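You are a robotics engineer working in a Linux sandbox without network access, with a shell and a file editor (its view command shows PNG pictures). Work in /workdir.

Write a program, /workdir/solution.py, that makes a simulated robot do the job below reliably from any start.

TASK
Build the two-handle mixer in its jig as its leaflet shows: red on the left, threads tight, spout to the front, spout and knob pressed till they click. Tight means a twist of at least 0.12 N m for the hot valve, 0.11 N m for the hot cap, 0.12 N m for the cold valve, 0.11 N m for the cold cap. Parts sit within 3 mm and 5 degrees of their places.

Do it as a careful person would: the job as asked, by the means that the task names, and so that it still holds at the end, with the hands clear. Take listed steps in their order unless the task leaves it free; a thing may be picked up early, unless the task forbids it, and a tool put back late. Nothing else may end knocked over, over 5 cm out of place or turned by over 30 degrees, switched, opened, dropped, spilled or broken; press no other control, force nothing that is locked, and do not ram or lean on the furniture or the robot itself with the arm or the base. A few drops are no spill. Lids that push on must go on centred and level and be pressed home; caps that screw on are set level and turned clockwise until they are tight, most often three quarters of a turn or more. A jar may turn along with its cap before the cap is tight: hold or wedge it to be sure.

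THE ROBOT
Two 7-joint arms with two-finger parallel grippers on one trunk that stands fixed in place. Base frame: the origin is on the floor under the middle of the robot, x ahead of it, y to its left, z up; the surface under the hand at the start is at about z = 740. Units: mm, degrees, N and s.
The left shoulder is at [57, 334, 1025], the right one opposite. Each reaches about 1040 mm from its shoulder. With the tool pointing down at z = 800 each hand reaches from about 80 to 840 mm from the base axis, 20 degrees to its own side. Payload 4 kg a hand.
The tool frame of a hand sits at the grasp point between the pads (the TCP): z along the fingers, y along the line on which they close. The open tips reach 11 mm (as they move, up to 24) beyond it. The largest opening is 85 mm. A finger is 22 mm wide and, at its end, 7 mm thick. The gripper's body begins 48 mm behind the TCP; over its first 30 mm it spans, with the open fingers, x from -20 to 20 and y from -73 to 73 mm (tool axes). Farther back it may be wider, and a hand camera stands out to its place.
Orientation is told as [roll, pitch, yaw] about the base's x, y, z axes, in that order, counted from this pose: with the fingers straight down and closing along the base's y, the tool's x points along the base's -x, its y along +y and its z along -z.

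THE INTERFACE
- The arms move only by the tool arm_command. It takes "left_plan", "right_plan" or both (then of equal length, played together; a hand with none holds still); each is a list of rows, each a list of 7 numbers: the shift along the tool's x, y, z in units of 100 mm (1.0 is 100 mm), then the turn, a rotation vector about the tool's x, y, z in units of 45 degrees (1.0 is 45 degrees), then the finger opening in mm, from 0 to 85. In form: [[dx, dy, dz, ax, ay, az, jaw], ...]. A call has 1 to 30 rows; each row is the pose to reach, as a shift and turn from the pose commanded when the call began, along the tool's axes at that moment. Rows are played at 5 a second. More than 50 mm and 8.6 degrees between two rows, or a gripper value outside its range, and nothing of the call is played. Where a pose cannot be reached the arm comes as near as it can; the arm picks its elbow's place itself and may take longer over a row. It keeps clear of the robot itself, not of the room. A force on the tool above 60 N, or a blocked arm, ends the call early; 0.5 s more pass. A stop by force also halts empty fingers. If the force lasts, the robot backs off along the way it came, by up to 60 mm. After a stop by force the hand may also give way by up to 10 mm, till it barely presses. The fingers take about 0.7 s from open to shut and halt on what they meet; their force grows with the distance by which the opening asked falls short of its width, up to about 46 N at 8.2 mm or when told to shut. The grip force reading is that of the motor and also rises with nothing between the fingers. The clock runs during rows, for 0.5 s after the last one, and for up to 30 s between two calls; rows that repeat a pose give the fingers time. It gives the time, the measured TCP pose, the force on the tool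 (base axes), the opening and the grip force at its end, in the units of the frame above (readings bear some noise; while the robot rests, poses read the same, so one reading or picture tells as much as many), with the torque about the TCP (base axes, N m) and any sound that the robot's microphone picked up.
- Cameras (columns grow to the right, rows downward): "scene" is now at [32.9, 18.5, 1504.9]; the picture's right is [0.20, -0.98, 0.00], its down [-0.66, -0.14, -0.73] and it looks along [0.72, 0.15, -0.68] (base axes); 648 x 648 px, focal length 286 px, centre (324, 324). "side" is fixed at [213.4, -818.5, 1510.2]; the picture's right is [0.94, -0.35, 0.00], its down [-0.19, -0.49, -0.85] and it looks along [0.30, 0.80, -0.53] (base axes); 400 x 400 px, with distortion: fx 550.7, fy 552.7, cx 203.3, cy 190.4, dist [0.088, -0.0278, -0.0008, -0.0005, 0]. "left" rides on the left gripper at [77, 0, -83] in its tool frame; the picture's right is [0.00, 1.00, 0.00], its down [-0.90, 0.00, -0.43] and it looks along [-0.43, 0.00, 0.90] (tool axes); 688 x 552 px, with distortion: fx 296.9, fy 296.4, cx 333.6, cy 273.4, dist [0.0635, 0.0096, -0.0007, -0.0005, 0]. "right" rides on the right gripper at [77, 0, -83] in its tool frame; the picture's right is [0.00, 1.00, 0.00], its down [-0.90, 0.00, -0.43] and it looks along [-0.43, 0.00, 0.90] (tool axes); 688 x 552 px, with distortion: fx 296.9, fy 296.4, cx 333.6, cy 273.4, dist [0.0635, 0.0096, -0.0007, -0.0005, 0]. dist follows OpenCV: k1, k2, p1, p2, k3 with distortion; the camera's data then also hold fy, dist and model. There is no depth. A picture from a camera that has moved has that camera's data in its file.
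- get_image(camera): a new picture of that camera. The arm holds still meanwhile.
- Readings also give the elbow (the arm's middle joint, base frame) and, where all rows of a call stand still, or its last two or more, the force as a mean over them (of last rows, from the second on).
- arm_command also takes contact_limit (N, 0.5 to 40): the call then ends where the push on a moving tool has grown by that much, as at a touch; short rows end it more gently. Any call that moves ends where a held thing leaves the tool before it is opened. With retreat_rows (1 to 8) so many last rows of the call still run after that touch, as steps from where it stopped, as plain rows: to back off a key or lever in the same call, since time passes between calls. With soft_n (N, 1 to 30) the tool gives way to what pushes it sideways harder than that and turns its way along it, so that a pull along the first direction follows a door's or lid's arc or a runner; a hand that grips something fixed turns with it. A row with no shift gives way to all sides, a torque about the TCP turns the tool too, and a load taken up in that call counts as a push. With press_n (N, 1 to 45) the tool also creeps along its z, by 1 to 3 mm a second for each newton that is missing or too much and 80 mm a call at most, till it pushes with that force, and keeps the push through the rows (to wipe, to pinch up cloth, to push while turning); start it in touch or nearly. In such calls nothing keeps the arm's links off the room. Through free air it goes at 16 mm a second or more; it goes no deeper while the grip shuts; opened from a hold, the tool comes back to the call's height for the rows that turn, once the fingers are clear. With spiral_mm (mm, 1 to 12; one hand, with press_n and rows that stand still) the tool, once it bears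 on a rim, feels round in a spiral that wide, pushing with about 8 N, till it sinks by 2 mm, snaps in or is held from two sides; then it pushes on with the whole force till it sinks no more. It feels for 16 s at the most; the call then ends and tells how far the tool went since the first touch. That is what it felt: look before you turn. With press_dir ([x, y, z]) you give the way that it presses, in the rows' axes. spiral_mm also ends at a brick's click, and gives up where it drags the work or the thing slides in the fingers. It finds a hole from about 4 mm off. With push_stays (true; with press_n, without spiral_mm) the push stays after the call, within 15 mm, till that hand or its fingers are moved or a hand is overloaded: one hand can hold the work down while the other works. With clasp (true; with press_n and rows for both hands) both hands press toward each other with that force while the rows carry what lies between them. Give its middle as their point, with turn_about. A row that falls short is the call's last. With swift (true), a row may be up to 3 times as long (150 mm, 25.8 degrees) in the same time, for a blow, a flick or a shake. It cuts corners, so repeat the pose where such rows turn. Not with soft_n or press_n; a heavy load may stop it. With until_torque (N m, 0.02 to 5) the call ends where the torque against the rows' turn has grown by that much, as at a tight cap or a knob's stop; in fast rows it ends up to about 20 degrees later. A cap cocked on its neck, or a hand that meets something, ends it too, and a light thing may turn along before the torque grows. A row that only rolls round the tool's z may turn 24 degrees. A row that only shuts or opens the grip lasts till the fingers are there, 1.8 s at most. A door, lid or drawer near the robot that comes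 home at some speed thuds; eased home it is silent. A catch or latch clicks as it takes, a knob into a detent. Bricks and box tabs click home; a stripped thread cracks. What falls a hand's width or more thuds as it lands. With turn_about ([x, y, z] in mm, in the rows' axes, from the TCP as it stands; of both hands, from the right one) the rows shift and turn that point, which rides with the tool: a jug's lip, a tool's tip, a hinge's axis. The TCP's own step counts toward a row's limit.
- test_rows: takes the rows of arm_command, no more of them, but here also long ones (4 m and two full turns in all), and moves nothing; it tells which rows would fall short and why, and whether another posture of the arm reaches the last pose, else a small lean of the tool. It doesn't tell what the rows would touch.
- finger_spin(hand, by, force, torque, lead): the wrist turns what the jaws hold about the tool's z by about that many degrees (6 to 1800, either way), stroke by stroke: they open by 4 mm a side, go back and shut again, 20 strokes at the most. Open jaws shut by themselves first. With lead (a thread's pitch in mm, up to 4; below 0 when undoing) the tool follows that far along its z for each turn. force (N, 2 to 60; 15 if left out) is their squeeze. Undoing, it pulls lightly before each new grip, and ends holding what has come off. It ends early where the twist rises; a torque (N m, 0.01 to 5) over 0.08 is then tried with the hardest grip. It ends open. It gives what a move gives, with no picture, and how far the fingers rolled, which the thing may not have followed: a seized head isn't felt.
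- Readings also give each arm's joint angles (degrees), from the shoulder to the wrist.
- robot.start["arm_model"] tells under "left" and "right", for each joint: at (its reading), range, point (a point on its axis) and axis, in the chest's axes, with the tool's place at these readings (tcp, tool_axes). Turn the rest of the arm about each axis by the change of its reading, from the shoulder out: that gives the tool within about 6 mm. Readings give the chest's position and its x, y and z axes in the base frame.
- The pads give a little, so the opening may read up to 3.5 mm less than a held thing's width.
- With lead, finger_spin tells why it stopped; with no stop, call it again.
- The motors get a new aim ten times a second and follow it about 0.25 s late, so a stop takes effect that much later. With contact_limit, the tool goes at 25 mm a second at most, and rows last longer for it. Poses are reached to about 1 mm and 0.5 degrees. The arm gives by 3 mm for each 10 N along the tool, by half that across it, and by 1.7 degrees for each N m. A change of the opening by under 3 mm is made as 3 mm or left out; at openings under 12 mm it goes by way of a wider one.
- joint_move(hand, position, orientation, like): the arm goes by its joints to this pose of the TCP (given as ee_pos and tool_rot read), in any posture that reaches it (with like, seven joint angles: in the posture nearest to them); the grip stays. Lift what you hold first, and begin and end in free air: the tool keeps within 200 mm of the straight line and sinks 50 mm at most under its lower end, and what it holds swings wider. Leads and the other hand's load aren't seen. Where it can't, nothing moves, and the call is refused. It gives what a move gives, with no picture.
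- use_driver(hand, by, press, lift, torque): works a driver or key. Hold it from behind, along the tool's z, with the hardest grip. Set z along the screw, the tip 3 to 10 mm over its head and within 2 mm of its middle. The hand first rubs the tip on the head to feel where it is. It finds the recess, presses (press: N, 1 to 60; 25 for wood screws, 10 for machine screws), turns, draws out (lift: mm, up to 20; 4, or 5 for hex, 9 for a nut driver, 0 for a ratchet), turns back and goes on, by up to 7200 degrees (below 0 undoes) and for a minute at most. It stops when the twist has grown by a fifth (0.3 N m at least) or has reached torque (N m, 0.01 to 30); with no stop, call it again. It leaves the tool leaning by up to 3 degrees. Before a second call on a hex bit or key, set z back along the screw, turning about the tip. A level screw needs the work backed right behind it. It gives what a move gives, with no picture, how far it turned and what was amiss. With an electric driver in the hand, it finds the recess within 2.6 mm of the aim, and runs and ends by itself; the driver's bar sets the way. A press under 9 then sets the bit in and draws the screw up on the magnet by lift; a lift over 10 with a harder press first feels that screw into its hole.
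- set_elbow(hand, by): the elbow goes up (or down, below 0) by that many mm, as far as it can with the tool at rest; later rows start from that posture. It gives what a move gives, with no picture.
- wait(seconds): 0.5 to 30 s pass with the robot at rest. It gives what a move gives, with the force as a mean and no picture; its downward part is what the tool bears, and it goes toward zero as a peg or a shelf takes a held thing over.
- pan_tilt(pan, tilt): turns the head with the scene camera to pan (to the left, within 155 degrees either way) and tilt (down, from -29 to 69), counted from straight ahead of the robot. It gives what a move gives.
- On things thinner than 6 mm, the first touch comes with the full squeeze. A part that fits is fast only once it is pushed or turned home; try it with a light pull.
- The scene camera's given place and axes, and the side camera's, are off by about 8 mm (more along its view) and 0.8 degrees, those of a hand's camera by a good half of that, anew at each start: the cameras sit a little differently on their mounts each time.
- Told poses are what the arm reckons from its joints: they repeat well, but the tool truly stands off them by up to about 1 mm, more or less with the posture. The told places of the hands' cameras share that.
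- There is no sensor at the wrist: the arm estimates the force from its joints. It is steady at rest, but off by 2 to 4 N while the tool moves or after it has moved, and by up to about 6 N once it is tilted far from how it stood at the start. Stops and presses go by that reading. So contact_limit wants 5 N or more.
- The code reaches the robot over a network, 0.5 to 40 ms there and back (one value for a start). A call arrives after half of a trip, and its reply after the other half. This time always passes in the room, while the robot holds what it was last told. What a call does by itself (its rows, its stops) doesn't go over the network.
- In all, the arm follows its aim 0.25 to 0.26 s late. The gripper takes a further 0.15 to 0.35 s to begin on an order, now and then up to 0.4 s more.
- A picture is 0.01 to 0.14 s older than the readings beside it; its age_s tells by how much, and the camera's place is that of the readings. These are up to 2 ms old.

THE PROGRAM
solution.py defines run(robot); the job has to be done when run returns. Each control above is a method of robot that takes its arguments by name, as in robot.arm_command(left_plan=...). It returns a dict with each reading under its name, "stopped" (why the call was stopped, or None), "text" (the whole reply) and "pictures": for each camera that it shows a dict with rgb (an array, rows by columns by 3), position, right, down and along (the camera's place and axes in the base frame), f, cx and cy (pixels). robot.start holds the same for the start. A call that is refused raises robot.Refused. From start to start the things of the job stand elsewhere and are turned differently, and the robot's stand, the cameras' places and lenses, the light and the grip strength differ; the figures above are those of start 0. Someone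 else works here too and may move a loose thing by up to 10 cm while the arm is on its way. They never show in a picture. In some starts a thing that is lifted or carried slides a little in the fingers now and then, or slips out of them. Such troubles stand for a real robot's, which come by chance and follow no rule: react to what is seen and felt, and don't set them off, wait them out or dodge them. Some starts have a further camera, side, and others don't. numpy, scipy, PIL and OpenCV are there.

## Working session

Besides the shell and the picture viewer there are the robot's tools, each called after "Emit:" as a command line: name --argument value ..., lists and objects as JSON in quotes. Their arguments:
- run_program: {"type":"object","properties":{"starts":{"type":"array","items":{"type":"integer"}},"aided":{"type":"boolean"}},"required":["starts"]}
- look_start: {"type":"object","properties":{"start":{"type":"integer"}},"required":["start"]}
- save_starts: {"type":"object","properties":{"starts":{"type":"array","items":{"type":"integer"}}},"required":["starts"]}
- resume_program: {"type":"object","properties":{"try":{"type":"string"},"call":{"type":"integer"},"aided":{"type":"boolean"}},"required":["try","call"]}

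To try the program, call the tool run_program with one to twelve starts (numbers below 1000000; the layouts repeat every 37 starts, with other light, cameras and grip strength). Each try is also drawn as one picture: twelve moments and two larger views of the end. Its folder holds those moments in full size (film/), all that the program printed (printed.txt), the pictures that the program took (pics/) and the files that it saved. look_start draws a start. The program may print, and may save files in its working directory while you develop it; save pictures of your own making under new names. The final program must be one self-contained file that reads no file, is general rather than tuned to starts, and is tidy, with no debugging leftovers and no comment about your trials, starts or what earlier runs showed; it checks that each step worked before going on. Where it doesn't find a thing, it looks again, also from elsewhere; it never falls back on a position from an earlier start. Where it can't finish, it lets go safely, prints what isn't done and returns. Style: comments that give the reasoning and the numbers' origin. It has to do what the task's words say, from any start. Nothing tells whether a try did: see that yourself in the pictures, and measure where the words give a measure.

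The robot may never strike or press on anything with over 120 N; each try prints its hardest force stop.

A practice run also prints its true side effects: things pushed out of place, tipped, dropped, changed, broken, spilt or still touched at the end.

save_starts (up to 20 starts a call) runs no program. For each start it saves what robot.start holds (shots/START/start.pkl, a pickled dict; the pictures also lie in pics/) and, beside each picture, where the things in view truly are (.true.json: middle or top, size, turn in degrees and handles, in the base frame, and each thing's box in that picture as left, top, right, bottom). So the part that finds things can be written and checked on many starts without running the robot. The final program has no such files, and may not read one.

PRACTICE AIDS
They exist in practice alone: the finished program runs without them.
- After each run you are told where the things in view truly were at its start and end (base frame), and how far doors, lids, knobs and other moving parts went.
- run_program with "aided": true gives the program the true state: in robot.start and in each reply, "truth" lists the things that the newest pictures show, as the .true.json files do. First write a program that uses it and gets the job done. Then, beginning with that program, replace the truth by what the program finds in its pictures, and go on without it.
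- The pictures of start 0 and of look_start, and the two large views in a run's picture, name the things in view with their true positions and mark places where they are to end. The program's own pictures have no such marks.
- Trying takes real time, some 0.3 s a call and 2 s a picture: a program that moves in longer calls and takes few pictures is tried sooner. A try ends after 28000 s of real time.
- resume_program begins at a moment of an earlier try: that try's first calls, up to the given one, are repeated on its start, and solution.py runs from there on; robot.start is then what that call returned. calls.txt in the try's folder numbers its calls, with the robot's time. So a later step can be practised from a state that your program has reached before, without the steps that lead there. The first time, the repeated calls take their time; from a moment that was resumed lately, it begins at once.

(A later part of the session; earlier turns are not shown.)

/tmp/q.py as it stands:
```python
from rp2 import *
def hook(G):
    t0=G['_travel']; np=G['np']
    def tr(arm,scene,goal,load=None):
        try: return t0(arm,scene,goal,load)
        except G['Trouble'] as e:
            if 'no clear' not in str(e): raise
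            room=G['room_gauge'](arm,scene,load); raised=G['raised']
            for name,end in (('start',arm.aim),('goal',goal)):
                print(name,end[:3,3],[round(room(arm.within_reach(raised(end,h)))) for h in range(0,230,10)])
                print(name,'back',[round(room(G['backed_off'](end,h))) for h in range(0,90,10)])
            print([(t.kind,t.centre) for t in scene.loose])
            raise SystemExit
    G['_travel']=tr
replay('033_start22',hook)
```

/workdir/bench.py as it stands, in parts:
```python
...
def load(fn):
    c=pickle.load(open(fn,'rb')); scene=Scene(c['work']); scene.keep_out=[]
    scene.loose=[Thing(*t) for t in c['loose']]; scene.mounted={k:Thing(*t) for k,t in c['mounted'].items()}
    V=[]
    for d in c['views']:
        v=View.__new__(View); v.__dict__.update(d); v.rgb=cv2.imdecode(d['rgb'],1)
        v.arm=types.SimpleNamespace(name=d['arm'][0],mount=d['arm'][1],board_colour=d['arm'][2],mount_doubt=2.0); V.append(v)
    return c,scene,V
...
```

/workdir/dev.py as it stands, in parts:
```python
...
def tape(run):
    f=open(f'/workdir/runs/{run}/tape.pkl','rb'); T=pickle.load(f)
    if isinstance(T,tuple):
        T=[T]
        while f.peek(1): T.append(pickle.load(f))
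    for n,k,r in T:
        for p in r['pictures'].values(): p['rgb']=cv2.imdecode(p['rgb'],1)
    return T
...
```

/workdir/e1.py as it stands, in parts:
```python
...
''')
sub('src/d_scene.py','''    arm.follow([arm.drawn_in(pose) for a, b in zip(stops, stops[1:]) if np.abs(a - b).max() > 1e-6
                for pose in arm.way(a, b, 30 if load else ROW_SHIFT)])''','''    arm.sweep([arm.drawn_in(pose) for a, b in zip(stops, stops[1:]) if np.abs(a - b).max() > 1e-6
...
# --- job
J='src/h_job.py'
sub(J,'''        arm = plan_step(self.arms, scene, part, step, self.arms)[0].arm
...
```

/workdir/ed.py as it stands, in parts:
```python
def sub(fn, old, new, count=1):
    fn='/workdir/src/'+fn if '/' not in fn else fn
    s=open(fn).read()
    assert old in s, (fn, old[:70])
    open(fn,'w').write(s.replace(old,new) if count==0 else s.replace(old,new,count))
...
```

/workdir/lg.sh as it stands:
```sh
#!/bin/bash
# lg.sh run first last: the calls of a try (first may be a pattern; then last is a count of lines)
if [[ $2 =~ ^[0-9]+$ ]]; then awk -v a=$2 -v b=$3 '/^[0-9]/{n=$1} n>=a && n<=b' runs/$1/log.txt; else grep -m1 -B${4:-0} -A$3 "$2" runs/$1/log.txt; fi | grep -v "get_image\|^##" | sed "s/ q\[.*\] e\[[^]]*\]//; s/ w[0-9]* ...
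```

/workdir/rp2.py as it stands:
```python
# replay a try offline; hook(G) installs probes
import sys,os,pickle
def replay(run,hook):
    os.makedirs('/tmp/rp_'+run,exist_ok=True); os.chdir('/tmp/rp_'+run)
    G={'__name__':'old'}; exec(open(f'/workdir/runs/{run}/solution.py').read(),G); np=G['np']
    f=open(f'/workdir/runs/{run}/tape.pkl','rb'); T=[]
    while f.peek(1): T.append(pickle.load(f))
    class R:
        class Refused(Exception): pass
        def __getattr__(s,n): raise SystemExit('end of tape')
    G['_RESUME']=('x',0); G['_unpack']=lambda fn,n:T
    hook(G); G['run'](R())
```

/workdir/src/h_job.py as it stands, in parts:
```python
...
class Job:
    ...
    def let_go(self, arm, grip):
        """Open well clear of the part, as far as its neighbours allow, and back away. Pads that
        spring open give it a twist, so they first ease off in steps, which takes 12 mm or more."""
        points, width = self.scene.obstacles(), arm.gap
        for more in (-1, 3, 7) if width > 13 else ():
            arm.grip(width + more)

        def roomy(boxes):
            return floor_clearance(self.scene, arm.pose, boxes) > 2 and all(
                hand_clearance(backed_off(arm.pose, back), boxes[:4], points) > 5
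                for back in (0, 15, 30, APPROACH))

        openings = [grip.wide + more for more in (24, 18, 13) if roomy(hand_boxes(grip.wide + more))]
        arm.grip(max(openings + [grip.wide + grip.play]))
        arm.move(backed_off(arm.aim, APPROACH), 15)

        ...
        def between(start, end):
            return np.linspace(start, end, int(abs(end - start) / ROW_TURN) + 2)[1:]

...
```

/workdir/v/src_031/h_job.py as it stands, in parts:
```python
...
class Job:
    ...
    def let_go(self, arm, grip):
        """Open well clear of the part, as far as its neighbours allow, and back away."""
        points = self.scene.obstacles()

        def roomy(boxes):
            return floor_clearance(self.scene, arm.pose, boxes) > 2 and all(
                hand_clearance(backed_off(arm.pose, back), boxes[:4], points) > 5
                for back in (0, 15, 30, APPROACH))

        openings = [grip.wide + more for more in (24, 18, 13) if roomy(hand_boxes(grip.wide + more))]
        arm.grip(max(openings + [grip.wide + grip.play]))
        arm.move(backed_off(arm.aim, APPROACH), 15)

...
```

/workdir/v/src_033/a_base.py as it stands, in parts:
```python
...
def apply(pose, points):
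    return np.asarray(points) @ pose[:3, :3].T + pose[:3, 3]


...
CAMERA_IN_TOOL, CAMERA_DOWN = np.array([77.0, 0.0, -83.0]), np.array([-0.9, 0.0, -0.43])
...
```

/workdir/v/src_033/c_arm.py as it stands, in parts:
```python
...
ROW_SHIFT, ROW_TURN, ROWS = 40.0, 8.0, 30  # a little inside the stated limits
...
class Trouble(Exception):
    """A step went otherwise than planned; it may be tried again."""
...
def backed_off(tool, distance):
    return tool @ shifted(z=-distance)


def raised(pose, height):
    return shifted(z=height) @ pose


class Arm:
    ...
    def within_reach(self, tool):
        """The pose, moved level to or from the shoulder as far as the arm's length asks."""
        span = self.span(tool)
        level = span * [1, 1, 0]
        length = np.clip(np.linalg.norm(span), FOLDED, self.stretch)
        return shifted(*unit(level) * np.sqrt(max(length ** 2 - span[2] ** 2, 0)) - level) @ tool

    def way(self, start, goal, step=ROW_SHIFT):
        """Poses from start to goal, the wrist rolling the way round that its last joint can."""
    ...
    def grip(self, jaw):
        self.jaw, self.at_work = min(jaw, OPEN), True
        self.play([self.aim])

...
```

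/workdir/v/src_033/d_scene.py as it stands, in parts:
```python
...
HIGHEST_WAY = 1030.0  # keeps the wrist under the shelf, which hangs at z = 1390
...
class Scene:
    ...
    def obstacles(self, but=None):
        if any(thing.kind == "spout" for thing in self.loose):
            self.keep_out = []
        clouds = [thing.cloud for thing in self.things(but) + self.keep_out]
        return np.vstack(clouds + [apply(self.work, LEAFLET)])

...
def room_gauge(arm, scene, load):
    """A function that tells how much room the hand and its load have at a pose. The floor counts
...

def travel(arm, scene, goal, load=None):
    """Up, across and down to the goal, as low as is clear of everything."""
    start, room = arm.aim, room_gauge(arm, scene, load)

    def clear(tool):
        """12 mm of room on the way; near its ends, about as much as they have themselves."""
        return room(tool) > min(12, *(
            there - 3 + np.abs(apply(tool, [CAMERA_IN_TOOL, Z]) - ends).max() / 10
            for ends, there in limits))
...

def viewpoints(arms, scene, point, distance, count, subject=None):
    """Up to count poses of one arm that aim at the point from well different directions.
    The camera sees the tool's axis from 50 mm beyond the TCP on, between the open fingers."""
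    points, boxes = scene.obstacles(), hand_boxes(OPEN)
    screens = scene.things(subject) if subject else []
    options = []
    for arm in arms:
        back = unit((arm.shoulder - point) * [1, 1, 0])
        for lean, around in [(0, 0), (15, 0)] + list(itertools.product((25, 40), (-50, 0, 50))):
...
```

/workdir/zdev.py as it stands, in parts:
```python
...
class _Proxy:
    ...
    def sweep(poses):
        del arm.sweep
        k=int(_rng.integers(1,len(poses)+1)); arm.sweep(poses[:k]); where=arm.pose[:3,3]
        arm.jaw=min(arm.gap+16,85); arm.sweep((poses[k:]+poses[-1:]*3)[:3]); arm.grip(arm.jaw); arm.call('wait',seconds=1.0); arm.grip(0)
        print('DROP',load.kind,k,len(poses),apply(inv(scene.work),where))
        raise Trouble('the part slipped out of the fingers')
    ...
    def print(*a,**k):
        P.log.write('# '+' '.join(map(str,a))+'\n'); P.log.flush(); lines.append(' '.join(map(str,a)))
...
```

```bash
cd /workdir && echo $PYTHONPATH; PYTHONPATH=/workdir:$PYTHONPATH timeout 500 python /tmp/q.py 2>&1 | tail -12; tail -8 /tmp/rp_033_start22/log.txt | cut -c1-200
```

```text
goal back [11, 15, 15, 15, 15, 15, 15, 15, 15]
[('spout', array([790.2, 236.1, 831.3])), ('rod', array([ 780.6, -100.3,  799.5])), ('hot cap', array([563.4, 274. , 757.6])), ('cold cap', array([ 585.7, -239.8,  757.3])), ('knob', array([ 680.7, -209.7,  760.1])), ('ring', array([694.4, 412. , 747.7])), ('handle', array([676.5, -94.1, 760.4]))]
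  File "<string>", line 2422, in run
  File "<string>", line 2374, in install
  File "<string>", line 2014, in bring
  File "<string>", line 2139, in insert
  File "<string>", line 1829, in go
  File "<string>", line 2479, in travel
  File "/tmp/q.py", line 13, in tr
    raise SystemExit
SystemExit
 | cpu 79s 417MB
  File "<string>", line 2014, in bring
  File "<string>", line 2139, in insert
  File "<string>", line 1829, in go
  File "<string>", line 2479, in travel
  File "/tmp/q.py", line 13, in tr
    raise SystemExit
SystemExit
```

```bash
cd /workdir && grep -E "^# (start|goal)" /tmp/rp_033_start22/log.txt | cut -c1-200; timeout 500 python /tmp/q.py 2>&1 | grep -E "^(start|goal)"
```

```text
start [703.  253.2 812.6] [11, 11, 10, 10, 9, 11, 15, 15, 15, 15, 15, 15, 15, 15, 15, 15, 15, 15, 15, 15, 15, 15, 15]
start back [11, 11, 11, 11, 11, 13, 15, 15, 15]
goal [649.6 102.3 914. ] [11, 15, 15, 15, 15, 15, 15, 15, 15, 15, 15, 15, 15, 15, 15, 15, 15, 15, 15, 15, 15, 15, 15]
goal back [11, 15, 15, 15, 15, 15, 15, 15, 15]
```

```bash
cd /workdir && cat > /tmp/p.py <<'E'
from ed import *
between('src/d_scene.py','def travel(arm, scene, goal, load=None):','def viewpoints(','''def route(arm, scene, goal, load, margin):
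    """Stops on the lowest way up, across and down to the goal that has this much room, or None."""
    start, room = arm.aim, room_gauge(arm, scene, load)
    limits = [(apply(end, [CAMERA_IN_TOOL, Z]), room(end)) for end in (start, goal)]

    def clear(tool):
        """Near its ends, the way needs only about as much room as they have themselves."""
        return room(tool) > min(margin, *(
            there - 3 + np.abs(apply(tool, [CAMERA_IN_TOOL, Z]) - ends).max() / 10
            for ends, there in limits))

    def passable(*legs):
        return all(clear(arm.within_reach(pose)) for leg in legs for pose in arm.way(*leg, 12))

    def out_from(end):
        """The end itself, or a pose farther back if the hand is under something there."""
        outs = (backed_off(end, back) for back in (0, 40, 80))
        return next((out for out in outs if passable((out, raised(out, 100)), (end, out))), end)

    first, last = out_from(start), out_from(goal)
    for height in np.arange(min(first[2, 3], last[2, 3], HIGHEST_WAY - 1), HIGHEST_WAY, 15):
        up, over = (arm.within_reach(raised(end, max(height - end[2, 3], 0)))
                    for end in (first, last))
        if passable((up, over), (first, up), (over, last)):
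            return [start, first, up, over, last, goal]
    return None


def travel(arm, scene, goal, load=None):
    """Go to the goal, 12 mm clear of everything or, where it is narrow, 4 mm."""
    stops = route(arm, scene, goal, load, 12) or route(arm, scene, goal, load, 4)
    if not stops:
        raise Trouble(f"no clear way for the {arm.name} hand")
    arm.sweep([pose for a, b in itertools.pairwise(stops) if np.abs(a - b).max() > 1e-6
               for pose in arm.way(a, b, 30 if load else ROW_SHIFT)])


''')
sub('src/h_job.py','''        points, width = self.scene.obstacles(), arm.gap
        for more in (-1, 3, 7) if width > 13 else ():
            arm.grip(width + more)
''','''        points = self.scene.obstacles()
        for more in (-1, 3.2, 3.2) if arm.gap > 13 else ():
            arm.grip(arm.gap + more)
''')
E
python /tmp/p.py; grep -n "def route" -B3 -A3 src/d_scene.py | head; ./lg.sh 033_start1 "plan rod False" 75
```

```text
112-    return room
113-
114-
115:def route(arm, scene, goal, load, margin):
116-    """Stops on the lowest way up, across and down to the goal that has this much room, or None."""
117-    start, room = arm.aim, room_gauge(arm, scene, load)
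118-    limits = [(apply(end, [CAMERA_IN_TOOL, Z]), room(end)) for end in (start, goal)]
# plan rod False right 6.8 [ 718.9 -183.1 753.9] 88 lean 2 0
531 R c16 [731.4,-187.0,817.0] [-0.2,1.9,160.8] F[0.3,2.4,-0.3] T0.02 g19.2 
# before 0.5 [ 0.1 -0. -0. ]
533 R c1 [731.7,-188.3,799.2] [-0.1,1.9,161.0] F[-0.1,0.9,-0.4] T0.04 g19.2 
534 R c3 feel [731.8,-187.5,776.3] [-0.1,1.8,161.0] F[0.5,1.3,0.1] T0.14 g19.2 
535 R c1 [731.8,-187.5,776.5] [-0.1,1.9,161.0] F[0.5,1.2,0.1] T0.15 g5.1 
536 R c4 feel [712.9,-199.0,803.0] [0.0,1.6,160.9] F[0.4,0.5,-1.4] T-0.05 g5.1 
537 R c3 [712.4,-199.0,839.0] [0.0,1.6,161.0] F[0.5,1.2,-0.6] T0.06 g5.1 
538 R c6 [596.7,-253.4,812.7] [-0.1,0.2,120.0] F[0.3,0.9,-0.9] T0.01 g5.1 
539 R c4 feel [597.0,-253.4,776.9] [0.0,0.1,120.1] F[0.4,0.7,1.3] T-0.02 g5.1 ['row 4 : touch
540 R c1 feel [596.9,-253.2,776.8] [-0.1,0.4,120.1] F[0.6,-0.5,3.7] T-0.04 g5.1 
# lower -0.3
541 R c1 [596.5,-252.3,777.3] [0.0,0.1,120.2] F[0.0,0.3,0.4] T0.0 g5.1 
542 R c1 [596.6,-252.3,777.4] [0.0,0.1,120.2] F[0.0,0.3,0.6] T-0.01 g28.9 
543 R c3 [597.7,-252.6,817.3] [0.0,0.1,120.2] F[1.0,0.1,0.2] T0.06 g28.9 
544 R c6 [548.9,-309.1,922.8] [-16.8,-18.9,102.8] F[0.4,2.0,-1.1] T-0.02 g84.8 
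546 R c26 [590.1,-241.3,940.1] [-0.1,0.4,-80.0] F[0.5,0.8,-0.1] T-0.05 g84.8 
548 R c11 [496.7,-162.1,895.8] [-4.0,-39.8,-33.5] F[1.1,0.2,1.0] T0.09 g84.8 
550 R c30 [578.3,-230.7,853.2] [-1.0,4.4,126.5] F[1.1,0.9,-0.1] T0.01 g84.8 
551 R c4 [589.8,-239.6,847.5] [0.0,-0.1,99.9] F[0.0,1.4,-1.0] T0.11 g84.8 
553 R c23 [589.6,-239.7,847.9] [0.0,0.0,-79.9] F[1.3,0.9,-0.1] T0.05 g84.8 
# plan rod True right 6.4 [ 589.5 -239.2 753.9] 88 lean 38 50
555 R c25 [624.8,-297.9,808.2] [0.3,-38.5,120.4] F[1.5,1.0,-2.4] T0.21 g19.7 
# before 0.33 [ 0.2 -0.4 0. ]
557 R c1 [618.3,-288.3,795.1] [0.2,-38.5,120.6] F[2.7,-0.1,-0.2] T0.18 g19.7 
558 R c3 feel [611.4,-276.1,777.0] [0.2,-38.5,120.7] F[2.8,1.3,-1.2] T0.22 g19.7 
559 R c1 [611.4,-276.5,777.2] [0.2,-38.5,121.1] F[2.4,2.1,-0.8] T0.21 g9.7 
560 R c3 [611.5,-276.5,812.9] [0.1,-38.3,121.1] F[1.2,1.3,-1.7] T0.11 g0.0 ['row 3 : the held thing left the tool
# rod: the part slipped out of the fingers
561 R c1 [611.6,-276.4,812.9] [0.1,-38.3,121.1] F[1.3,1.3,-1.8] T0.12 g14.0 
562 R c4 [624.7,-297.6,845.1] [0.1,-38.3,121.2] F[2.6,2.1,-1.4] T0.22 g14.0 
563 R c15 [543.2,-377.5,896.0] [4.2,-39.5,49.6] F[1.5,2.3,-2.5] T-0.07 g85.3 
565 R c17 [611.4,-276.8,939.7] [-0.2,0.0,141.0] F[0.4,1.4,-0.1] T0.02 g85.3 
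567 R c21 [554.0,-220.2,922.1] [16.6,-18.9,-86.7] F[0.5,2.0,-0.6] T0.0 g85.3 
569 R c27 [571.0,-277.3,839.2] [-16.5,-18.8,102.4] F[1.1,0.6,-0.3] T0.11 g85.3 
571 R c15 [590.1,-242.3,847.6] [-0.3,0.1,-170.0] F[0.4,1.8,0.1] T0.05 g85.3 
# plan rod True right 7.7 [ 592. -243.3 753.9] 88 lean 38 50
573 R c14 [627.3,-300.9,809.1] [0.1,-38.4,120.9] F[1.8,2.9,-2.2] T0.23 g20.0 
# before 0.36 [-0.4 -0.1 -0. ]
575 R c1 [620.0,-292.1,794.6] [0.1,-38.4,120.5] F[1.4,1.5,-1.4] T0.19 g20.0 
576 R c3 feel [612.8,-280.5,777.3] [0.1,-38.4,120.5] F[2.3,-0.3,-1.3] T0.22 g20.0 
577 R c1 [612.8,-280.5,777.4] [-0.4,-38.1,120.8] F[2.2,-0.2,-1.8] T0.24 g9.7 
578 R c3 [613.6,-280.5,812.7] [-0.1,-38.2,120.5] F[1.7,0.9,-1.3] T0.17 g9.7 
579 R c30 [672.5,-19.5,940.2] [0.2,50.1,-120.2] F[1.5,1.5,-1.9] T0.0 g9.7 
580 R c1 [672.6,-20.1,913.4] [0.3,50.0,-119.6] F[1.8,2.0,-2.4] T0.02 g9.7 
# in hand [22.4 44.6] 1 [-4.8 -0. -4.8] [0. 2.7 0. ]
582 R c1 [671.7,-18.9,916.3] [0.4,47.3,-119.7] F[2.0,2.4,-2.5] T-0.07 g9.7 
583 R c4 feel [672.4,-18.7,905.1] [0.7,47.4,-119.5] F[1.8,0.7,-0.8] T0.01 g9.7 ['row 3 : touch
584 R c3 feel [671.7,-19.2,904.9] [0.2,47.2,-119.9] F[2.5,1.7,-1.7] T0.12 g9.7 ['row 2 : touch
# lower 23.5
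585 R c6 {'press_n': 12,'spiral_mm': 4} [671.6,-18.6,902.0] [0.2,48.0,-119.0] F[2.2,1.7,5.4] T0.08 g9.7 ['the right tool went since the first touch: [-0.7,0.1,-3.1]']
586 R c1 [671.8,-18.5,902.2] [-0.1,47.4,-120.0] F[1.4,0.8,1.9] T0.05 g9.7 
587 R c1 [672.7,-19.3,902.2] [-0.2,47.2,-120.1] F[1.6,1.3,-0.6] T0.05 g9.7 
588 R c3 feel [672.7,-18.6,902.0] [0.3,47.5,-119.8] F[2.0,0.6,-1.3] T0.05 g9.7 ['row 2 : touch
# spiral 20.6 [ 1.3 0.4 20.6]
589 R c2 [672.7,-19.1,920.0] [-0.3,47.2,-120.2] F[0.6,1.2,-2.1] T-0.13 g9.7 
590 R c1 [671.5,-19.2,919.9] [-0.3,47.3,-120.2] F[1.4,1.9,-2.4] T-0.07 g9.7 
# in hand [40.8 41.1] 0 [1.1 0. 0.5] [ 0. -1.4 0. ]
592 R c1 [670.6,-20.2,914.9] [-0.5,48.4,-120.3] F[1.8,2.6,-2.4] T0.0 g9.7 
593 R c4 feel [671.0,-19.3,900.6] [-0.1,48.7,-120.0] F[1.7,1.9,-3.4] T-0.02 g9.7 ['row 3 : touch
594 R c3 feel [671.8,-20.3,893.6] [0.0,48.6,-119.9] F[1.5,0.7,-2.0] T0.06 g9.7 ['row 3 : touch
```

```bash
cd /workdir && ./lg.sh 033_start1 594 700 | cut -c1-150
```

```text
594 R c3 feel [671.8,-20.3,893.6] [0.0,48.6,-119.9] F[1.5,0.7,-2.0] T0.06 g9.7 ['row 3 : touch
595 R c2 feel [671.4,-20.3,893.3] [0.3,48.7,-119.8] F[1.2,1.0,-2.2] T0.03 g9.7 ['row 2 : touch
# lower 12.3
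596 R c6 {'press_n': 12,'spiral_mm': 4} [674.3,-20.0,887.8] [-0.4,50.1,-120.0] F[1.8,1.7,-1.3] T0.08 g5.1 ['the right tool went since the first touch:
597 R c1 feel [675.6,-20.0,887.0] [-0.2,50.3,-119.9] F[2.2,1.8,-1.7] T0.06 g5.1 ['row 1 : touch
# spiral 6.0 [4.4 0.2 6. ]
598 R c1 [674.7,-21.0,887.1] [-0.2,50.3,-119.9] F[2.3,1.4,-2.1] T0.07 g34.0 
599 R c3 [659.7,-47.3,913.2] [-0.1,50.3,-119.8] F[1.2,1.3,-1.4] T-0.14 g34.0 
600 R c1 [659.8,-47.3,927.6] [-0.2,50.2,-119.9] F[1.7,2.2,-2.0] T-0.05 g34.0 
601 R c14 [339.8,-430.7,991.1] [-0.2,0.1,179.8] F[1.1,2.0,0.1] T0.04 g34.0 
602 L c14 [647.9,-14.7,918.8] [-24.7,-2.5,107.2] F[-1.4,-0.1,0.2] T-0.02 g85.3 
604 L c9 [648.4,19.1,922.7] [0.3,25.4,151.7] F[-1.0,-0.7,0.2] T0.08 g85.3 
# measure rod 0.0 0.11 off [0.1 0.1] yaw 0.0 [649.8 1.5]
606 L c9 [647.9,-12.1,921.3] [-24.7,-1.8,107.3] F[-1.9,-0.5,0.4] T-0.05 g85.3 
608 L c9 [648.8,20.1,921.9] [-0.2,25.4,151.9] F[-0.5,-1.0,-1.6] T0.18 g85.3 
# measure rod -0.0 0.13 off [0. 1.5] yaw 0.1 [649.9 1.6]
# rod: the rod isn't on its seat
610 L c1 [649.0,20.6,921.5] [-0.3,25.3,151.7] F[-1.1,-1.5,-1.2] T0.22 g85.3 
611 L c5 [633.6,28.5,957.4] [-0.3,25.3,151.8] F[0.4,-0.3,-0.6] T-0.15 g85.3 
612 L c10 [658.8,123.6,894.9] [40.1,-3.5,-164.2] F[-0.9,-1.4,-1.5] T-0.06 g85.3 
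614 L c5 [640.6,25.6,933.7] [10.7,10.4,-162.0] F[-1.4,-0.9,-0.8] T0.09 g85.3 
616 L c10 [658.3,122.5,896.2] [28.5,-29.5,-125.6] F[0.2,-1.0,-1.1] T-0.09 g85.3 
618 L c9 [700.3,45.1,872.7] [25.1,-2.2,-163.4] F[-0.4,0.4,0.0] T-0.13 g85.3 
620 L c15 [660.1,-30.6,871.8] [16.6,19.1,-115.2] F[-0.9,-0.3,0.8] T0.04 g85.3 
# rod: the hands can't get at the rod
622 L c1 [660.0,-30.5,872.1] [16.5,19.0,-115.3] F[-0.9,-0.3,0.4] T0.02 g85.3 
623 L c5 [643.8,-37.6,908.6] [16.5,19.0,-115.3] F[-2.5,-0.1,0.6] T-0.08 g85.3 
624 L c15 [339.4,430.4,988.8] [0.5,0.0,179.8] F[-1.2,0.8,-1.4] T-0.18 g85.3 
625 R c13 [667.0,-75.3,921.5] [-16.5,-19.0,121.1] F[1.7,1.1,-0.9] T-0.04 g85.3 
627 R c17 [608.7,31.9,921.8] [19.5,15.4,-149.0] F[0.2,1.0,-0.4] T-0.05 g85.3 
629 R c5 [667.6,-74.5,921.8] [-19.4,15.7,-154.3] F[0.8,0.9,-0.5] T0.08 g85.3 
631 R c8 [694.7,-78.9,857.3] [-39.9,-3.2,163.5] F[1.1,1.1,-2.7] T0.13 g85.3 
633 R c8 [701.7,-50.9,876.4] [-19.6,15.6,-155.4] F[1.2,0.4,-2.5] T0.03 g85.3 
# rod: the hands can't get at the rod
635 R c1 [701.8,-51.3,876.3] [-19.7,15.6,-155.5] F[1.1,0.6,-2.4] T0.02 g85.3 
636 R c5 [698.1,-68.3,912.4] [-19.7,15.7,-155.5] F[1.4,1.2,-0.6] T0.04 g85.3 
637 R c13 [339.5,-430.4,990.2] [0.0,0.2,-180.0] F[0.8,0.2,-0.1] T-0.04 g85.3 
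638 L c13 [667.4,81.7,920.5] [19.5,15.8,154.7] F[-1.2,0.0,1.3] T-0.06 g85.3 
640 L c6 [667.4,81.6,922.5] [24.9,-2.2,-163.4] F[-0.3,-0.1,0.0] T-0.18 g85.3 
642 L c14 [659.1,123.8,895.3] [-4.2,-40.0,-71.3] F[-0.1,-1.3,-0.7] T0.04 g85.3 
644 L c19 [701.4,52.0,873.2] [19.5,15.7,155.3] F[0.0,-0.5,0.0] T-0.02 g85.3 
646 L c20 [697.4,68.3,910.0] [-2.4,-24.8,-71.7] F[-0.1,0.5,-1.6] T0.0 g85.3 
# rod: the hands can't get at the rod
648 L c1 [697.5,68.3,910.0] [-2.4,-24.8,-71.8] F[0.0,0.6,-2.0] T-0.02 g85.3 
649 L c5 [693.6,85.1,946.7] [-2.3,-24.9,-71.8] F[-0.5,-0.1,-0.3] T-0.1 g85.3 
650 L c17 [340.5,431.3,989.4] [0.0,0.2,179.9] F[0.3,0.1,-1.4] T0.06 g85.3 
# unwind left
651 L joint {'position': [340.0,430.0,990.0],'orientation': [0,0,180],'like': [-16.2,2.5,3.7,115.1,-0.1,62.5,19.8]} [340.1,429.7,989.9] [-0.1,0.0,180.
652 R c13 [659.3,-116.9,896.2] [-28.2,-29.5,126.1] F[0.9,2.5,-1.5] T0.01 g85.3 
654 R c8 [667.5,-75.4,921.7] [-24.9,-2.4,163.6] F[1.5,0.7,-0.8] T0.07 g85.3 
656 R c14 [640.8,-21.0,933.1] [10.7,10.6,-105.4] F[0.3,0.6,-0.6] T-0.1 g85.3 
658 R c13 [338.9,-430.1,989.1] [0.0,0.0,179.9] F[1.4,1.1,-0.2] T0.03 g85.3 
659 L c14 [671.5,164.9,896.2] [28.2,-29.5,-121.8] F[0.9,-1.0,-1.1] T-0.35 g85.3 
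661 L c5 [659.7,67.2,934.3] [15.3,-0.2,-114.2] F[-1.3,-0.6,0.1] T0.08 g85.3 
663 L c13 [340.5,429.4,989.6] [-0.1,0.0,-179.9] F[0.2,-0.9,-1.2] T0.06 g85.3 
664 R c19 [671.7,-160.6,894.6] [4.5,-39.6,67.6] F[1.6,0.5,-2.3] T0.11 g85.3 
666 R c14 [683.3,-121.3,923.1] [-25.0,-1.8,159.7] F[1.4,1.8,-0.3] T0.02 g85.3 
668 R c12 [339.4,-430.4,990.0] [0.0,0.0,180.0] F[0.8,1.2,0.5] T0.0 g85.3 
669 L c14 [725.9,34.9,922.8] [0.1,25.0,155.7] F[-0.6,-1.6,-0.2] T0.14 g85.3 
671 L c14 [778.3,77.8,922.5] [16.7,-19.0,-117.1] F[0.5,-0.1,-2.8] T-0.07 g85.3 
673 L c27 [539.9,1.4,940.2] [0.0,-0.2,55.1] F[-0.3,-0.1,-1.7] T-0.02 g85.3 
675 L c26 [532.9,81.0,922.7] [16.7,-18.9,-127.4] F[-1.1,0.1,-1.5] T0.04 g85.3 
677 L c11 [339.3,429.9,989.9] [0.3,0.0,-179.7] F[-0.5,-2.0,-1.6] T-0.12 g85.3 
678 R c16 [623.9,-6.3,899.2] [-0.1,-0.1,-59.8] F[1.4,0.3,-0.3] T0.01 g85.3 
680 R c13 [567.5,14.7,878.4] [-4.0,-40.0,-13.3] F[0.9,1.6,-0.8] T-0.11 g85.3 
# plan rod True right 11.0 [619.5 1. 809.8] 91 lean 68 50
682 R c6 [571.0,33.5,863.0] [19.6,-45.4,-58.0] F[0.5,1.4,-1.1] T-0.12 g20.5 
683 R c3 [572.5,42.1,854.2] [34.9,-43.7,-81.6] F[0.6,0.9,0.8] T-0.12 g20.5 
684 R c3 [574.0,52.0,847.9] [49.2,-37.4,-102.2] F[0.8,1.2,1.5] T-0.16 g20.5 
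685 R c3 [576.2,61.7,839.4] [60.7,-27.2,-118.0] F[1.1,1.7,1.3] T-0.09 g20.5 
686 R c2 [577.0,67.1,833.3] [66.4,-19.1,-126.1] F[1.1,0.4,1.1] T0.02 g20.5 
# before 0.28 [ 0. 0. -0.]
688 R c1 [588.5,55.8,827.3] [66.4,-19.2,-126.0] F[0.7,0.9,0.4] T-0.08 g20.5 
689 R c3 feel [603.0,41.5,818.3] [66.4,-19.2,-126.0] F[0.9,1.3,1.2] T-0.09 g20.5 
690 R c1 [600.5,42.1,819.2] [66.8,-19.0,-126.2] F[-3.5,-1.2,2.9] T-0.1 g0.0 
# rod: the rod isn't between the fingers
691 R c1 [600.2,42.0,819.1] [66.8,-19.0,-126.2] F[1.5,-0.1,0.7] T-0.05 g14.0 
692 R c4 [576.8,67.7,834.0] [66.8,-18.9,-126.1] F[1.4,0.5,0.9] T-0.18 g14.0 
693 R c3 [535.2,-19.2,860.2] [55.6,-7.6,-129.1] F[0.3,0.2,1.6] T-0.06 g14.0 
694 R c1 [520.3,-49.0,870.4] [51.9,-3.8,-130.8] F[0.7,0.9,0.4] T-0.06 g14.0 
695 R c13 [340.2,-429.8,989.9] [-0.4,0.4,-179.8] F[2.1,1.1,-1.0] T0.0 g14.0 
696 L c16 [619.0,0.7,939.5] [0.2,-0.2,58.7] F[-1.2,-0.7,-1.2] T0.15 g85.3 
698 L c11 [504.0,-39.6,895.5] [-39.8,-3.2,105.3] F[-1.4,-1.6,1.5] T0.04 g85.3 
700 L c22 [514.4,63.3,895.4] [40.0,-0.2,-120.8] F[-0.3,-2.9,1.0] T0.26 g85.3 
```

```bash
cd /workdir && cat t44.py t45.py; ./lg.sh 033_start8 "DROP rod" 400 | grep -E "^#|feel|left the" | cut -c1-140 | head -100
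```

```text
from dev import *
run=sys.argv[1]; T,arms,V=tapeviews(run); V={v.n:v for v in V}
ns=[int(a) for a in sys.argv[2:]]
sheet([label(half(full(V[n]),0.75),n) for n in ns],W=1560)
from dev import *
run=sys.argv[1]; T,arms,V=tapeviews(run); V={v.n:v for v in V}
c=np.array(eval(sys.argv[2]),float); r=float(sys.argv[3])
ims=[]
for n in map(int,sys.argv[4:]):
    v=V[n]; h=int(r*297/np.linalg.norm(c-v.camera[:3,3]))
    ims.append(label(overlay(v,[],sc=300,half=h,centre=c),n))
sheet(ims,W=1500)
# DROP rod 4 5 [ 24.1 -177.9 136.2]
# rod: the part slipped out of the fingers
# plan rod False right 6.0 [ 617.4 -131.4 753.9] 88 lean 24 24
# before 0.59 [-0.2 -0.5 -0. ]
449 R c3 feel [620.3,-129.1,778.0] [0.1,23.8,-141.5] F[-0.7,-1.2,2.4] T0.17 g16.4 
453 R c4 feel [722.8,-42.9,778.4] [-0.1,24.1,127.9] F[-0.7,-2.5,4.1] T0.19 g5.2 
# lower 0.2
# plan rod False left 8.3 [721. -39. 753.9] 88 lean 12 10
# before 0.59 [-0.1 -0. 0. ]
470 L c3 feel [731.7,-50.7,777.5] [0.1,11.9,128.5] F[-1.2,-0.9,-1.9] T0.16 g18.8 
474 L c4 feel [549.1,254.2,777.6] [-0.1,10.1,-120.1] F[0.1,-1.8,1.5] T0.15 g5.2 
# lower -0.2
# plan rod True left 6.0 [540. 238.3 753.9] 88 lean 48 40
# before 0.26 [0.1 0.1 0. ]
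490 L c3 feel [563.5,278.3,775.6] [0.0,-48.2,-120.3] F[-1.7,1.7,-2.1] T0.42 g20.0 
# in hand [37.7 54.3] 1 [-5. 0. 1.3] [-0. 3.1 -0. ]
497 L c4 feel [623.6,17.3,908.1] [-0.1,37.0,120.0] F[-1.3,1.9,-2.2] T0.22 g9.6 ['row 3 : touch
498 L c3 feel [624.0,17.8,908.0] [-0.2,36.9,120.0] F[-0.5,2.0,-1.2] T0.2 g10.0 ['row 2 : touch
# lower 24.2
501 L c3 feel [623.7,16.4,904.9] [0.2,37.2,120.2] F[-1.3,0.3,-1.7] T0.19 g9.6 ['row 2 : touch
# spiral 21.1 [ 0.1 -1. 21.1]
# in hand [68.4 51.2] 0 [0.7 0. 0.4] [-0. -0.9 -0. ]
506 L c4 feel [623.6,18.1,904.3] [-0.4,37.9,119.7] F[-1.8,0.8,-1.4] T0.16 g9.6 ['row 3 : touch
507 L c3 feel [623.6,17.6,903.2] [0.3,38.0,120.0] F[-1.5,1.0,-1.7] T0.15 g9.6 ['row 2 : touch
508 L c3 feel [623.4,17.7,896.7] [-0.4,37.7,120.0] F[-1.7,1.2,-0.8] T0.13 g9.6 ['row 3 : touch
509 L c2 feel [623.1,18.9,896.4] [0.3,37.9,120.4] F[-1.7,1.9,-0.8] T0.05 g9.6 ['row 2 : touch
# lower 13.3
# rod: the part slipped out of the fingers
# plan rod False right 7.4 [708.9 -26.7 753.9] 88 lean 16 16
# before 0.8 [0.2 0.1 0. ]
527 R c3 feel [716.3,-48.5,777.1] [-0.1,15.9,-71.5] F[-1.5,0.6,1.9] T0.09 g16.0 
531 R c4 feel [516.2,244.3,777.5] [0.0,15.9,168.5] F[-0.6,-0.5,4.7] T0.11 g5.2 
# lower -0.1
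# plan rod False right 7.6 [539.7 239.7 751.6] 88 lean 24 24
# before 0.44 [-0. 0.2 -0.3]
549 R c3 feel [502.2,248.5,777.8] [0.1,24.3,168.6] F[-1.0,-0.2,2.2] T0.0 g21.6 
553 R c4 feel [501.9,247.0,778.4] [0.2,23.8,168.6] F[-0.7,0.3,1.1] T0.11 g9.6 
# lower -2.5
# plan rod True right 7.3 [539.8 238.4 753.9] 88 lean 38 50
# before 0.43 [ 0.6 -0.1 -0. ]
571 R c3 feel [497.8,248.2,776.2] [-0.1,-38.3,-13.0] F[-1.5,-0.7,2.8] T0.16 g20.0 
# in hand [52.2 61.7] 1 [-5.1 0. -1.6] [-0. 3.2 -0. ]
577 R c4 feel [623.8,-19.0,905.2] [-0.1,47.0,-119.9] F[0.3,-1.1,2.2] T0.06 g9.6 ['row 3 : touch
578 R c3 feel [624.2,-18.4,904.8] [0.1,46.8,-119.9] F[-1.2,-1.1,2.2] T-0.04 g9.6 ['row 2 : touch
# lower 22.1
581 R c3 feel [624.7,-16.6,901.4] [0.4,46.7,-119.3] F[-0.1,-2.1,1.4] T-0.06 g9.6 ['row 2 : touch
# spiral 18.7 [ 0.3 2.6 18.7]
# in hand [28.6 34.5] 1 [-4. 0. -1.4] [-0. 1.7 -0. ]
586 R c4 feel [624.6,-18.8,894.0] [0.1,47.3,-119.8] F[0.6,-1.3,2.6] T0.08 g9.6 ['row 4 : touch
587 R c2 feel [624.9,-18.1,894.2] [-0.2,46.5,-120.0] F[-0.8,-1.7,3.6] T-0.01 g9.6 ['row 2 : touch
# lower 11.4
589 R c2 feel [632.0,-15.5,880.9] [-1.0,45.6,-120.7] F[0.0,-2.3,0.9] T-0.07 g5.2 
# spiral -2.2 [ 7.2 3.5 -1.8]
# measure rod 0.0 0.16 off [1.3 1.2] yaw -0.1 [600.1 -0.2]
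# measure rod -0.0 0.17 off [1.1 1.1] yaw 0.2 [600.1 0. ]
# rod: the rod isn't on its seat
# plan rod False right 15.8 [661.5 -5.8 753.9] 88 lean 60 60
# before 0.76 [-0.4 0.4 -0. ]
619 R c3 feel [661.9,-64.8,772.6] [0.0,59.9,-69.7] F[0.7,-0.6,0.4] T0.06 g23.6 
620 R c1 [662.4,-65.9,773.8] [-0.1,59.9,-69.7] F[0.6,-2.0,3.6] T-0.05 g0.0 ['row 1 : the held thing left the tool
# rod: the part slipped out of the fingers
# plan rod False right 14.3 [657.3 -2. 753.9] 88 lean 45 45
# before 0.8 [ 0.5 -1.1 0. ]
639 R c3 feel [662.3,-58.1,776.4] [0.2,44.9,-64.6] F[-1.1,-1.1,0.5] T-0.19 g23.6 
# rod: the rod isn't between the fingers
# plan rod False left 8.6 [662.1 1.1 753.9] 88 lean 32 32
# before 0.52 [-0.1 0.2 0. ]
658 L c2 feel [668.6,46.0,777.9] [0.2,33.2,61.4] F[-2.4,0.6,-1.4] T0.44 g23.6 
# rod: the rod isn't between the fingers
# plan rod False left 8.3 [646.6 -11.2 753.9] 88 lean 0 0
# before 0.61 [0. 0.3 0. ]
675 L c3 feel [672.6,34.2,776.5] [-0.1,-0.1,-158.2] F[-1.8,-0.3,0.3] T0.15 g30.8 
677 L c4 feel [694.6,33.7,802.9] [-0.1,-0.1,-158.2] F[-1.2,-0.9,-1.7] T0.17 g10.4 
679 L c30 [592.6,123.0,931.3] [-0.3,0.2,106.1] F[-1.3,-1.0,-0.6] T0.1 g0.0 ['heard: thud','row 17 : the held thing left the tool
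# rod: the part slipped out of the fingers
# plan rod False left 8.2 [704. 83.9 753.9] 88 lean 12 10
# before 0.54 [ 0.2 0.4 -0. ]
696 L c3 feel [715.6,95.5,776.6] [0.3,-11.6,44.5] F[-1.0,-0.7,-0.8] T0.1 g19.6 
700 L c4 feel [540.2,256.7,776.1] [-0.1,-10.0,90.0] F[-1.0,-0.8,0.9] T0.14 g5.2 
# lower -1.7
# Traceback (most recent call last):
# Stopped: gave up on the rod.
# Not done: rod, knob, ring, spout.
```

```bash
cd /workdir && cat > t63.py <<'E'
from dev import *
run=sys.argv[1]; name=sys.argv[2]; a,b=int(sys.argv[3]),int(sys.argv[4])
f=open(f'runs/{run}/tape.pkl','rb'); n=0; last=None
while f.peek(1) and n<=b:
    nm,kw,r=pickle.load(f)
    if n>=a and nm=='get_image':
        for t in r.get('truth',[]):
            if name in t['name']: print(n,{k:v for k,v in t.items() if k not in('box','name','size','handles')},r[kw['camera']+'_ee_pos'])
    n+=1
E
python t63.py 033_start1 "waste rod" 555 606; python t63.py 033_start8 "waste rod" 488 600 | grep -v "754.0\]"; python t44.py 033_start8 495 503 575 583
```

```text
Traceback (most recent call last):
  File "/workdir/t63.py", line 8, in <module>
    if name in t['name']: print(n,{k:v for k,v in t.items() if k not in('box','name','size','handles')},r[kw['camera']+'_ee_pos'])
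                                                                                                        ~^^^^^^^^^^^^^^^^^^^^^^^^
KeyError: 'right_ee_pos'
Traceback (most recent call last):
  File "/workdir/t63.py", line 8, in <module>
    if name in t['name']: print(n,{k:v for k,v in t.items() if k not in('box','name','size','handles')},r[kw['camera']+'_ee_pos'])
                                                                                                        ~^^^^^^^^^^^^^^^^^^^^^^^^
KeyError: 'left_ee_pos'
Traceback (most recent call last):
  File "/workdir/t44.py", line 4, in <module>
    sheet([label(half(full(V[n]),0.75),n) for n in ns],W=1560)
                           ~^^^
KeyError: 503
```

View /workdir/v/a.png

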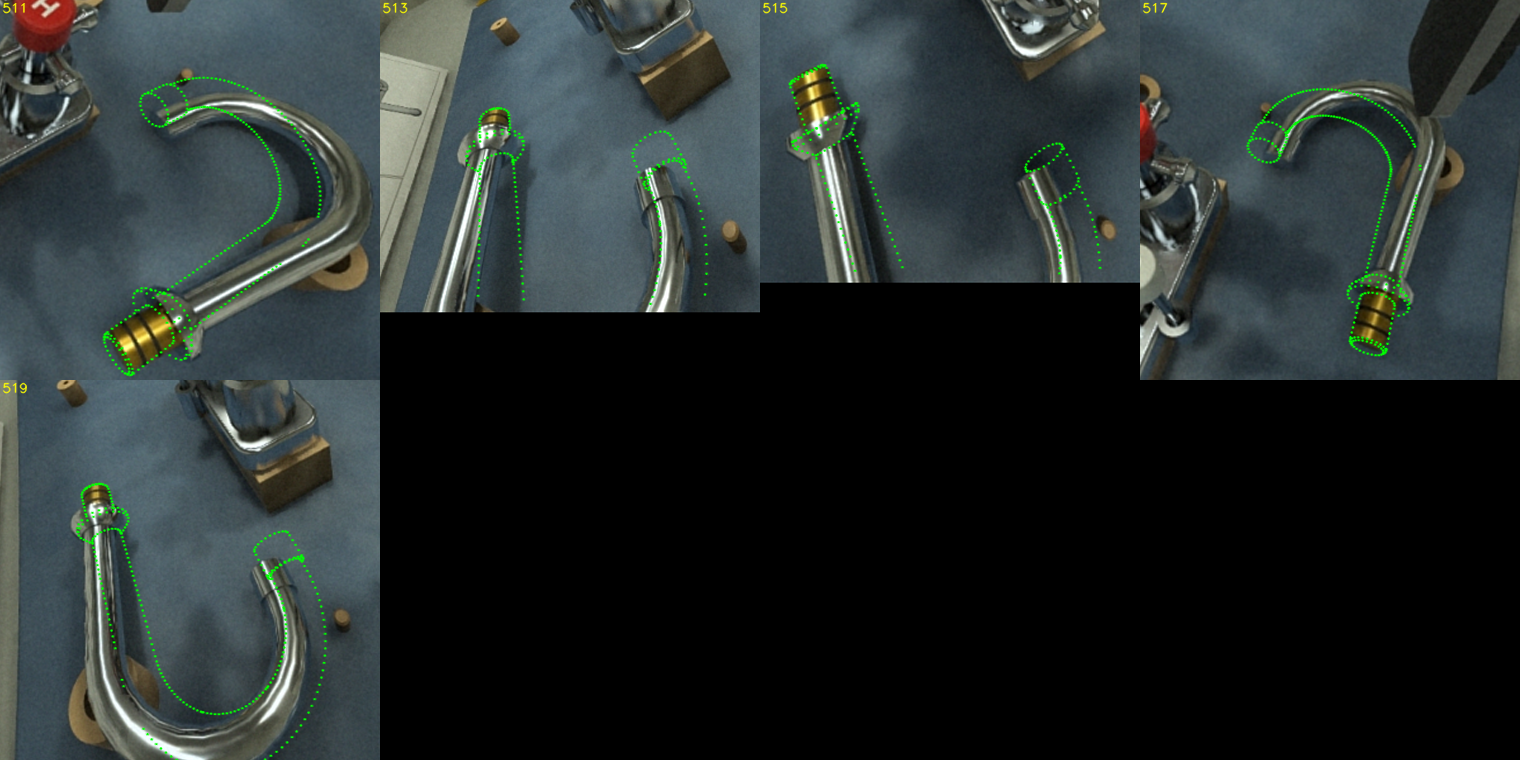

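```bash
cd /workdir && sed -i "s/,r\[kw\['camera'\]+'_ee_pos'\])/)/" t63.py && python t63.py 033_start1 "waste rod" 555 606; python t63.py 033_start8 "waste rod" 488 600 | grep -v "754.0\]"; python t44.py 033_start8 495 504 575 584
```

```text
556 {'centre': [590.0, -239.0, 754.0], 'yaw': 38.0, 'tilt': 88, 'foot_top_z': [747.0, 761.0]}
564 {'centre': [592.0, -243.0, 754.0], 'yaw': 37.0, 'tilt': 88, 'foot_top_z': [747.0, 761.0]}
566 {'centre': [592.0, -243.0, 754.0], 'yaw': 37.0, 'tilt': 88, 'foot_top_z': [747.0, 761.0]}
568 {'centre': [592.0, -243.0, 754.0], 'yaw': 37.0, 'tilt': 88, 'foot_top_z': [747.0, 761.0]}
570 {'centre': [592.0, -243.0, 754.0], 'yaw': 37.0, 'tilt': 88, 'foot_top_z': [747.0, 761.0]}
572 {'centre': [592.0, -243.0, 754.0], 'yaw': 37.0, 'tilt': 88, 'foot_top_z': [747.0, 761.0]}
574 {'centre': [592.0, -243.0, 754.0], 'yaw': 37.0, 'tilt': 88, 'foot_top_z': [747.0, 761.0]}
581 {'centre': [684.0, -1.0, 870.0], 'yaw': -133.0, 'tilt': 0, 'foot_top_z': [822.0, 917.0]}
591 {'centre': [681.0, -3.0, 878.0], 'yaw': -130.0, 'tilt': 6, 'foot_top_z': [831.0, 926.0]}
603 {'centre': [713.0, -3.0, 754.0], 'yaw': -9.0, 'tilt': 88, 'foot_top_z': [746.0, 762.0]}
605 {'centre': [713.0, -3.0, 754.0], 'yaw': -9.0, 'tilt': 88, 'foot_top_z': [746.0, 762.0]}
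495 {'centre': [636.0, 0.0, 870.0], 'yaw': -138.0, 'tilt': 1, 'foot_top_z': [822.0, 917.0]}
504 {'centre': [631.0, 4.0, 873.0], 'yaw': -138.0, 'tilt': 5, 'foot_top_z': [825.0, 920.0]}
575 {'centre': [632.0, 0.0, 871.0], 'yaw': 94.0, 'tilt': 1, 'foot_top_z': [824.0, 919.0]}
584 {'centre': [632.0, -6.0, 876.0], 'yaw': 95.0, 'tilt': 8, 'foot_top_z': [828.0, 924.0]}
```

```bash
cd /workdir && cat dev.py | head -80
```

```text
import pickle,glob,json,sys,time
for f in sorted(glob.glob('/workdir/src/[a-h]_*.py')): exec(compile(open(f).read(),f,'exec'))
np.set_printoptions(precision=2,suppress=True,linewidth=170,legacy='1.25')
def tape(run):
    f=open(f'/workdir/runs/{run}/tape.pkl','rb'); T=pickle.load(f)
    if isinstance(T,tuple):
        T=[T]
        while f.peek(1): T.append(pickle.load(f))
    for n,k,r in T:
        for p in r['pictures'].values(): p['rgb']=cv2.imdecode(p['rgb'],1)
    return T
def tapeviews(run):
    T=tape(run); readings=dict(T[0][2]); arms={n:Arm(None,readings,n) for n in('left','right')}; V=[]; truth=[]
    for i,(n,k,r) in enumerate(T):
        readings.update(r)
        if n in('get_image','dev') and k['camera'] in arms:
            v=View(r['pictures'][k['camera']],arms[k['camera']]); v.n=i; v.truth=r.get('truth'); V.append(v)
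    return T,arms,V
def overlay(v,things,sc=3,half=None,others=(),centre=None,col=(0,255,0)):
    c=v.project(things[0].centre if centre is None else centre)
    if half is None: half=int(things[0].shape.radius*297/np.linalg.norm(things[0].centre-v.camera[:3,3])*1.15)+6
    if sc>20: sc=sc/(2*half)
    M=np.array([[-sc,0,sc*(c[0]+half)],[0,-sc,sc*(c[1]+half)]]); n=int(round(2*half*sc))
    im=cv2.warpAffine(v.rgb,M,(n,n),flags=cv2.INTER_CUBIC)
    for t in things:
        P,uv,nr,L=v.outline(t,[o for o in others if o.tag is not t.tag])
        for q in uv@M[:,:2].T+M[:,2]: cv2.circle(im,(int(q[0]*16),int(q[1]*16)),10,col,-1,cv2.LINE_AA,4)
    return im
def full(v,things=(),col=(0,255,0)):
    im=v.rgb.copy()
    for t in things:
        for q in v.outline(t)[1]: cv2.circle(im,(int(q[0]*16),int(q[1]*16)),4,col,-1,cv2.LINE_AA,4)
    return np.ascontiguousarray(im[::-1,::-1])
def sheet(ims,fn='/workdir/v/a.png',W=1600):
    x=y=h=w=0; pos=[]
    for im in ims:
        if x and x+im.shape[1]>W: x=0;y+=h;h=0
        pos.append((x,y)); x+=im.shape[1]; h=max(h,im.shape[0]); w=max(w,x)
    o=np.zeros((y+h,w,3),np.uint8)
    for im,(a,b) in zip(ims,pos): o[b:b+im.shape[0],a:a+im.shape[1]]=im
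    cv2.imwrite(fn,o[...,::-1])
def label(im,s):
    for i,l in enumerate(str(s).split('\n')): cv2.putText(im,l,(2,12+13*i),0,0.42,(255,255,0),1,cv2.LINE_AA)
    return im
def half(im,f=0.5): return cv2.resize(im,None,fx=f,fy=f,interpolation=cv2.INTER_AREA)
NAMES={'bell shroud':'shroud','cross handle':'handle','spout ring':'ring','waste rod':'rod','rod knob':'knob','swan spout':'spout','hot valve':'hot valve','cold valve':'cold valve','hot cap':'hot cap','cold cap':'cold cap'}
def alltruth(T):
    out=[]
    for n,k,r in T:
        for t in r.get('truth') or []:
            if t['name'] in NAMES and not any(o['name']==t['name'] and np.linalg.norm(np.subtract(o['centre'],t['centre']))<20 for o in out): out.append(t)
    return out
def near(V,c,n=4,dmax=450):
    vs=[v for v in V if v.shows(np.array([c],float),20).all() and np.linalg.norm(v.camera[:3,3]-c)<dmax]
    return sorted(vs,key=lambda v:np.linalg.norm(v.camera[:3,3]-c))[:n]
def fit_truth(t,V,others):
    kind=NAMES[t['name']]; sh=SHAPES[kind]; c=np.array(t['centre']); vs=near(V,c)
    if kind=='spout': P=[shifted(*c)@shifted(0,-46,-84)@turned(Z,90)@turned(Y,3)]
    elif t['tilt']<4: P=[shifted(*c)@turned(Z,t['yaw']+d)@shifted(*-sh.centre) for d in (0,30)]
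    else: P=[shifted(*c)@turned(Z,a)@turned(Y,t['tilt'])@turned(Z,b)@shifted(*-sh.centre) for a in range(0,360,12) for b in ((0,30) if 'valve' in kind else (0,))]
    P=sorted(P,key=lambda p:-agreement(Thing(kind,p),vs[:2]))[:4] if len(P)>4 else P
    F=[refine(Thing(kind,p),vs,others) for p in P]
    return max(F,key=lambda f:agreement(f,vs,others)),vs
def calibrated(run):
    """The tape, arms with fitted mounts, the views by call number, and a scene."""
    import os
    T,arms,V=tapeviews(run); fn=f'/workdir/v/cal_{run}.pkl'
    sv=next(r['pictures']['scene'] for n,k,r in T if n=='get_image' and k['camera']=='scene')
    if os.path.exists(fn):
        work,m=pickle.load(open(fn,'rb')); scene=Scene(work)
        for n,a in arms.items(): a.mount,a.board_colour=m[n]; a.mount_doubt=2.0
    else:
        scene=Scene(find_board(View(sv)))
        for n,a in arms.items(): calibrate(a,scene,[v for v in V if v.arm is a and v.n<50][:11 if n=='left' else 9])
        pickle.dump((scene.work,{n:(a.mount,a.board_colour) for n,a in arms.items()}),open(fn,'wb'))
    scene.keep_out=[]
    return T,arms,{v.n:v for v in V},scene
```

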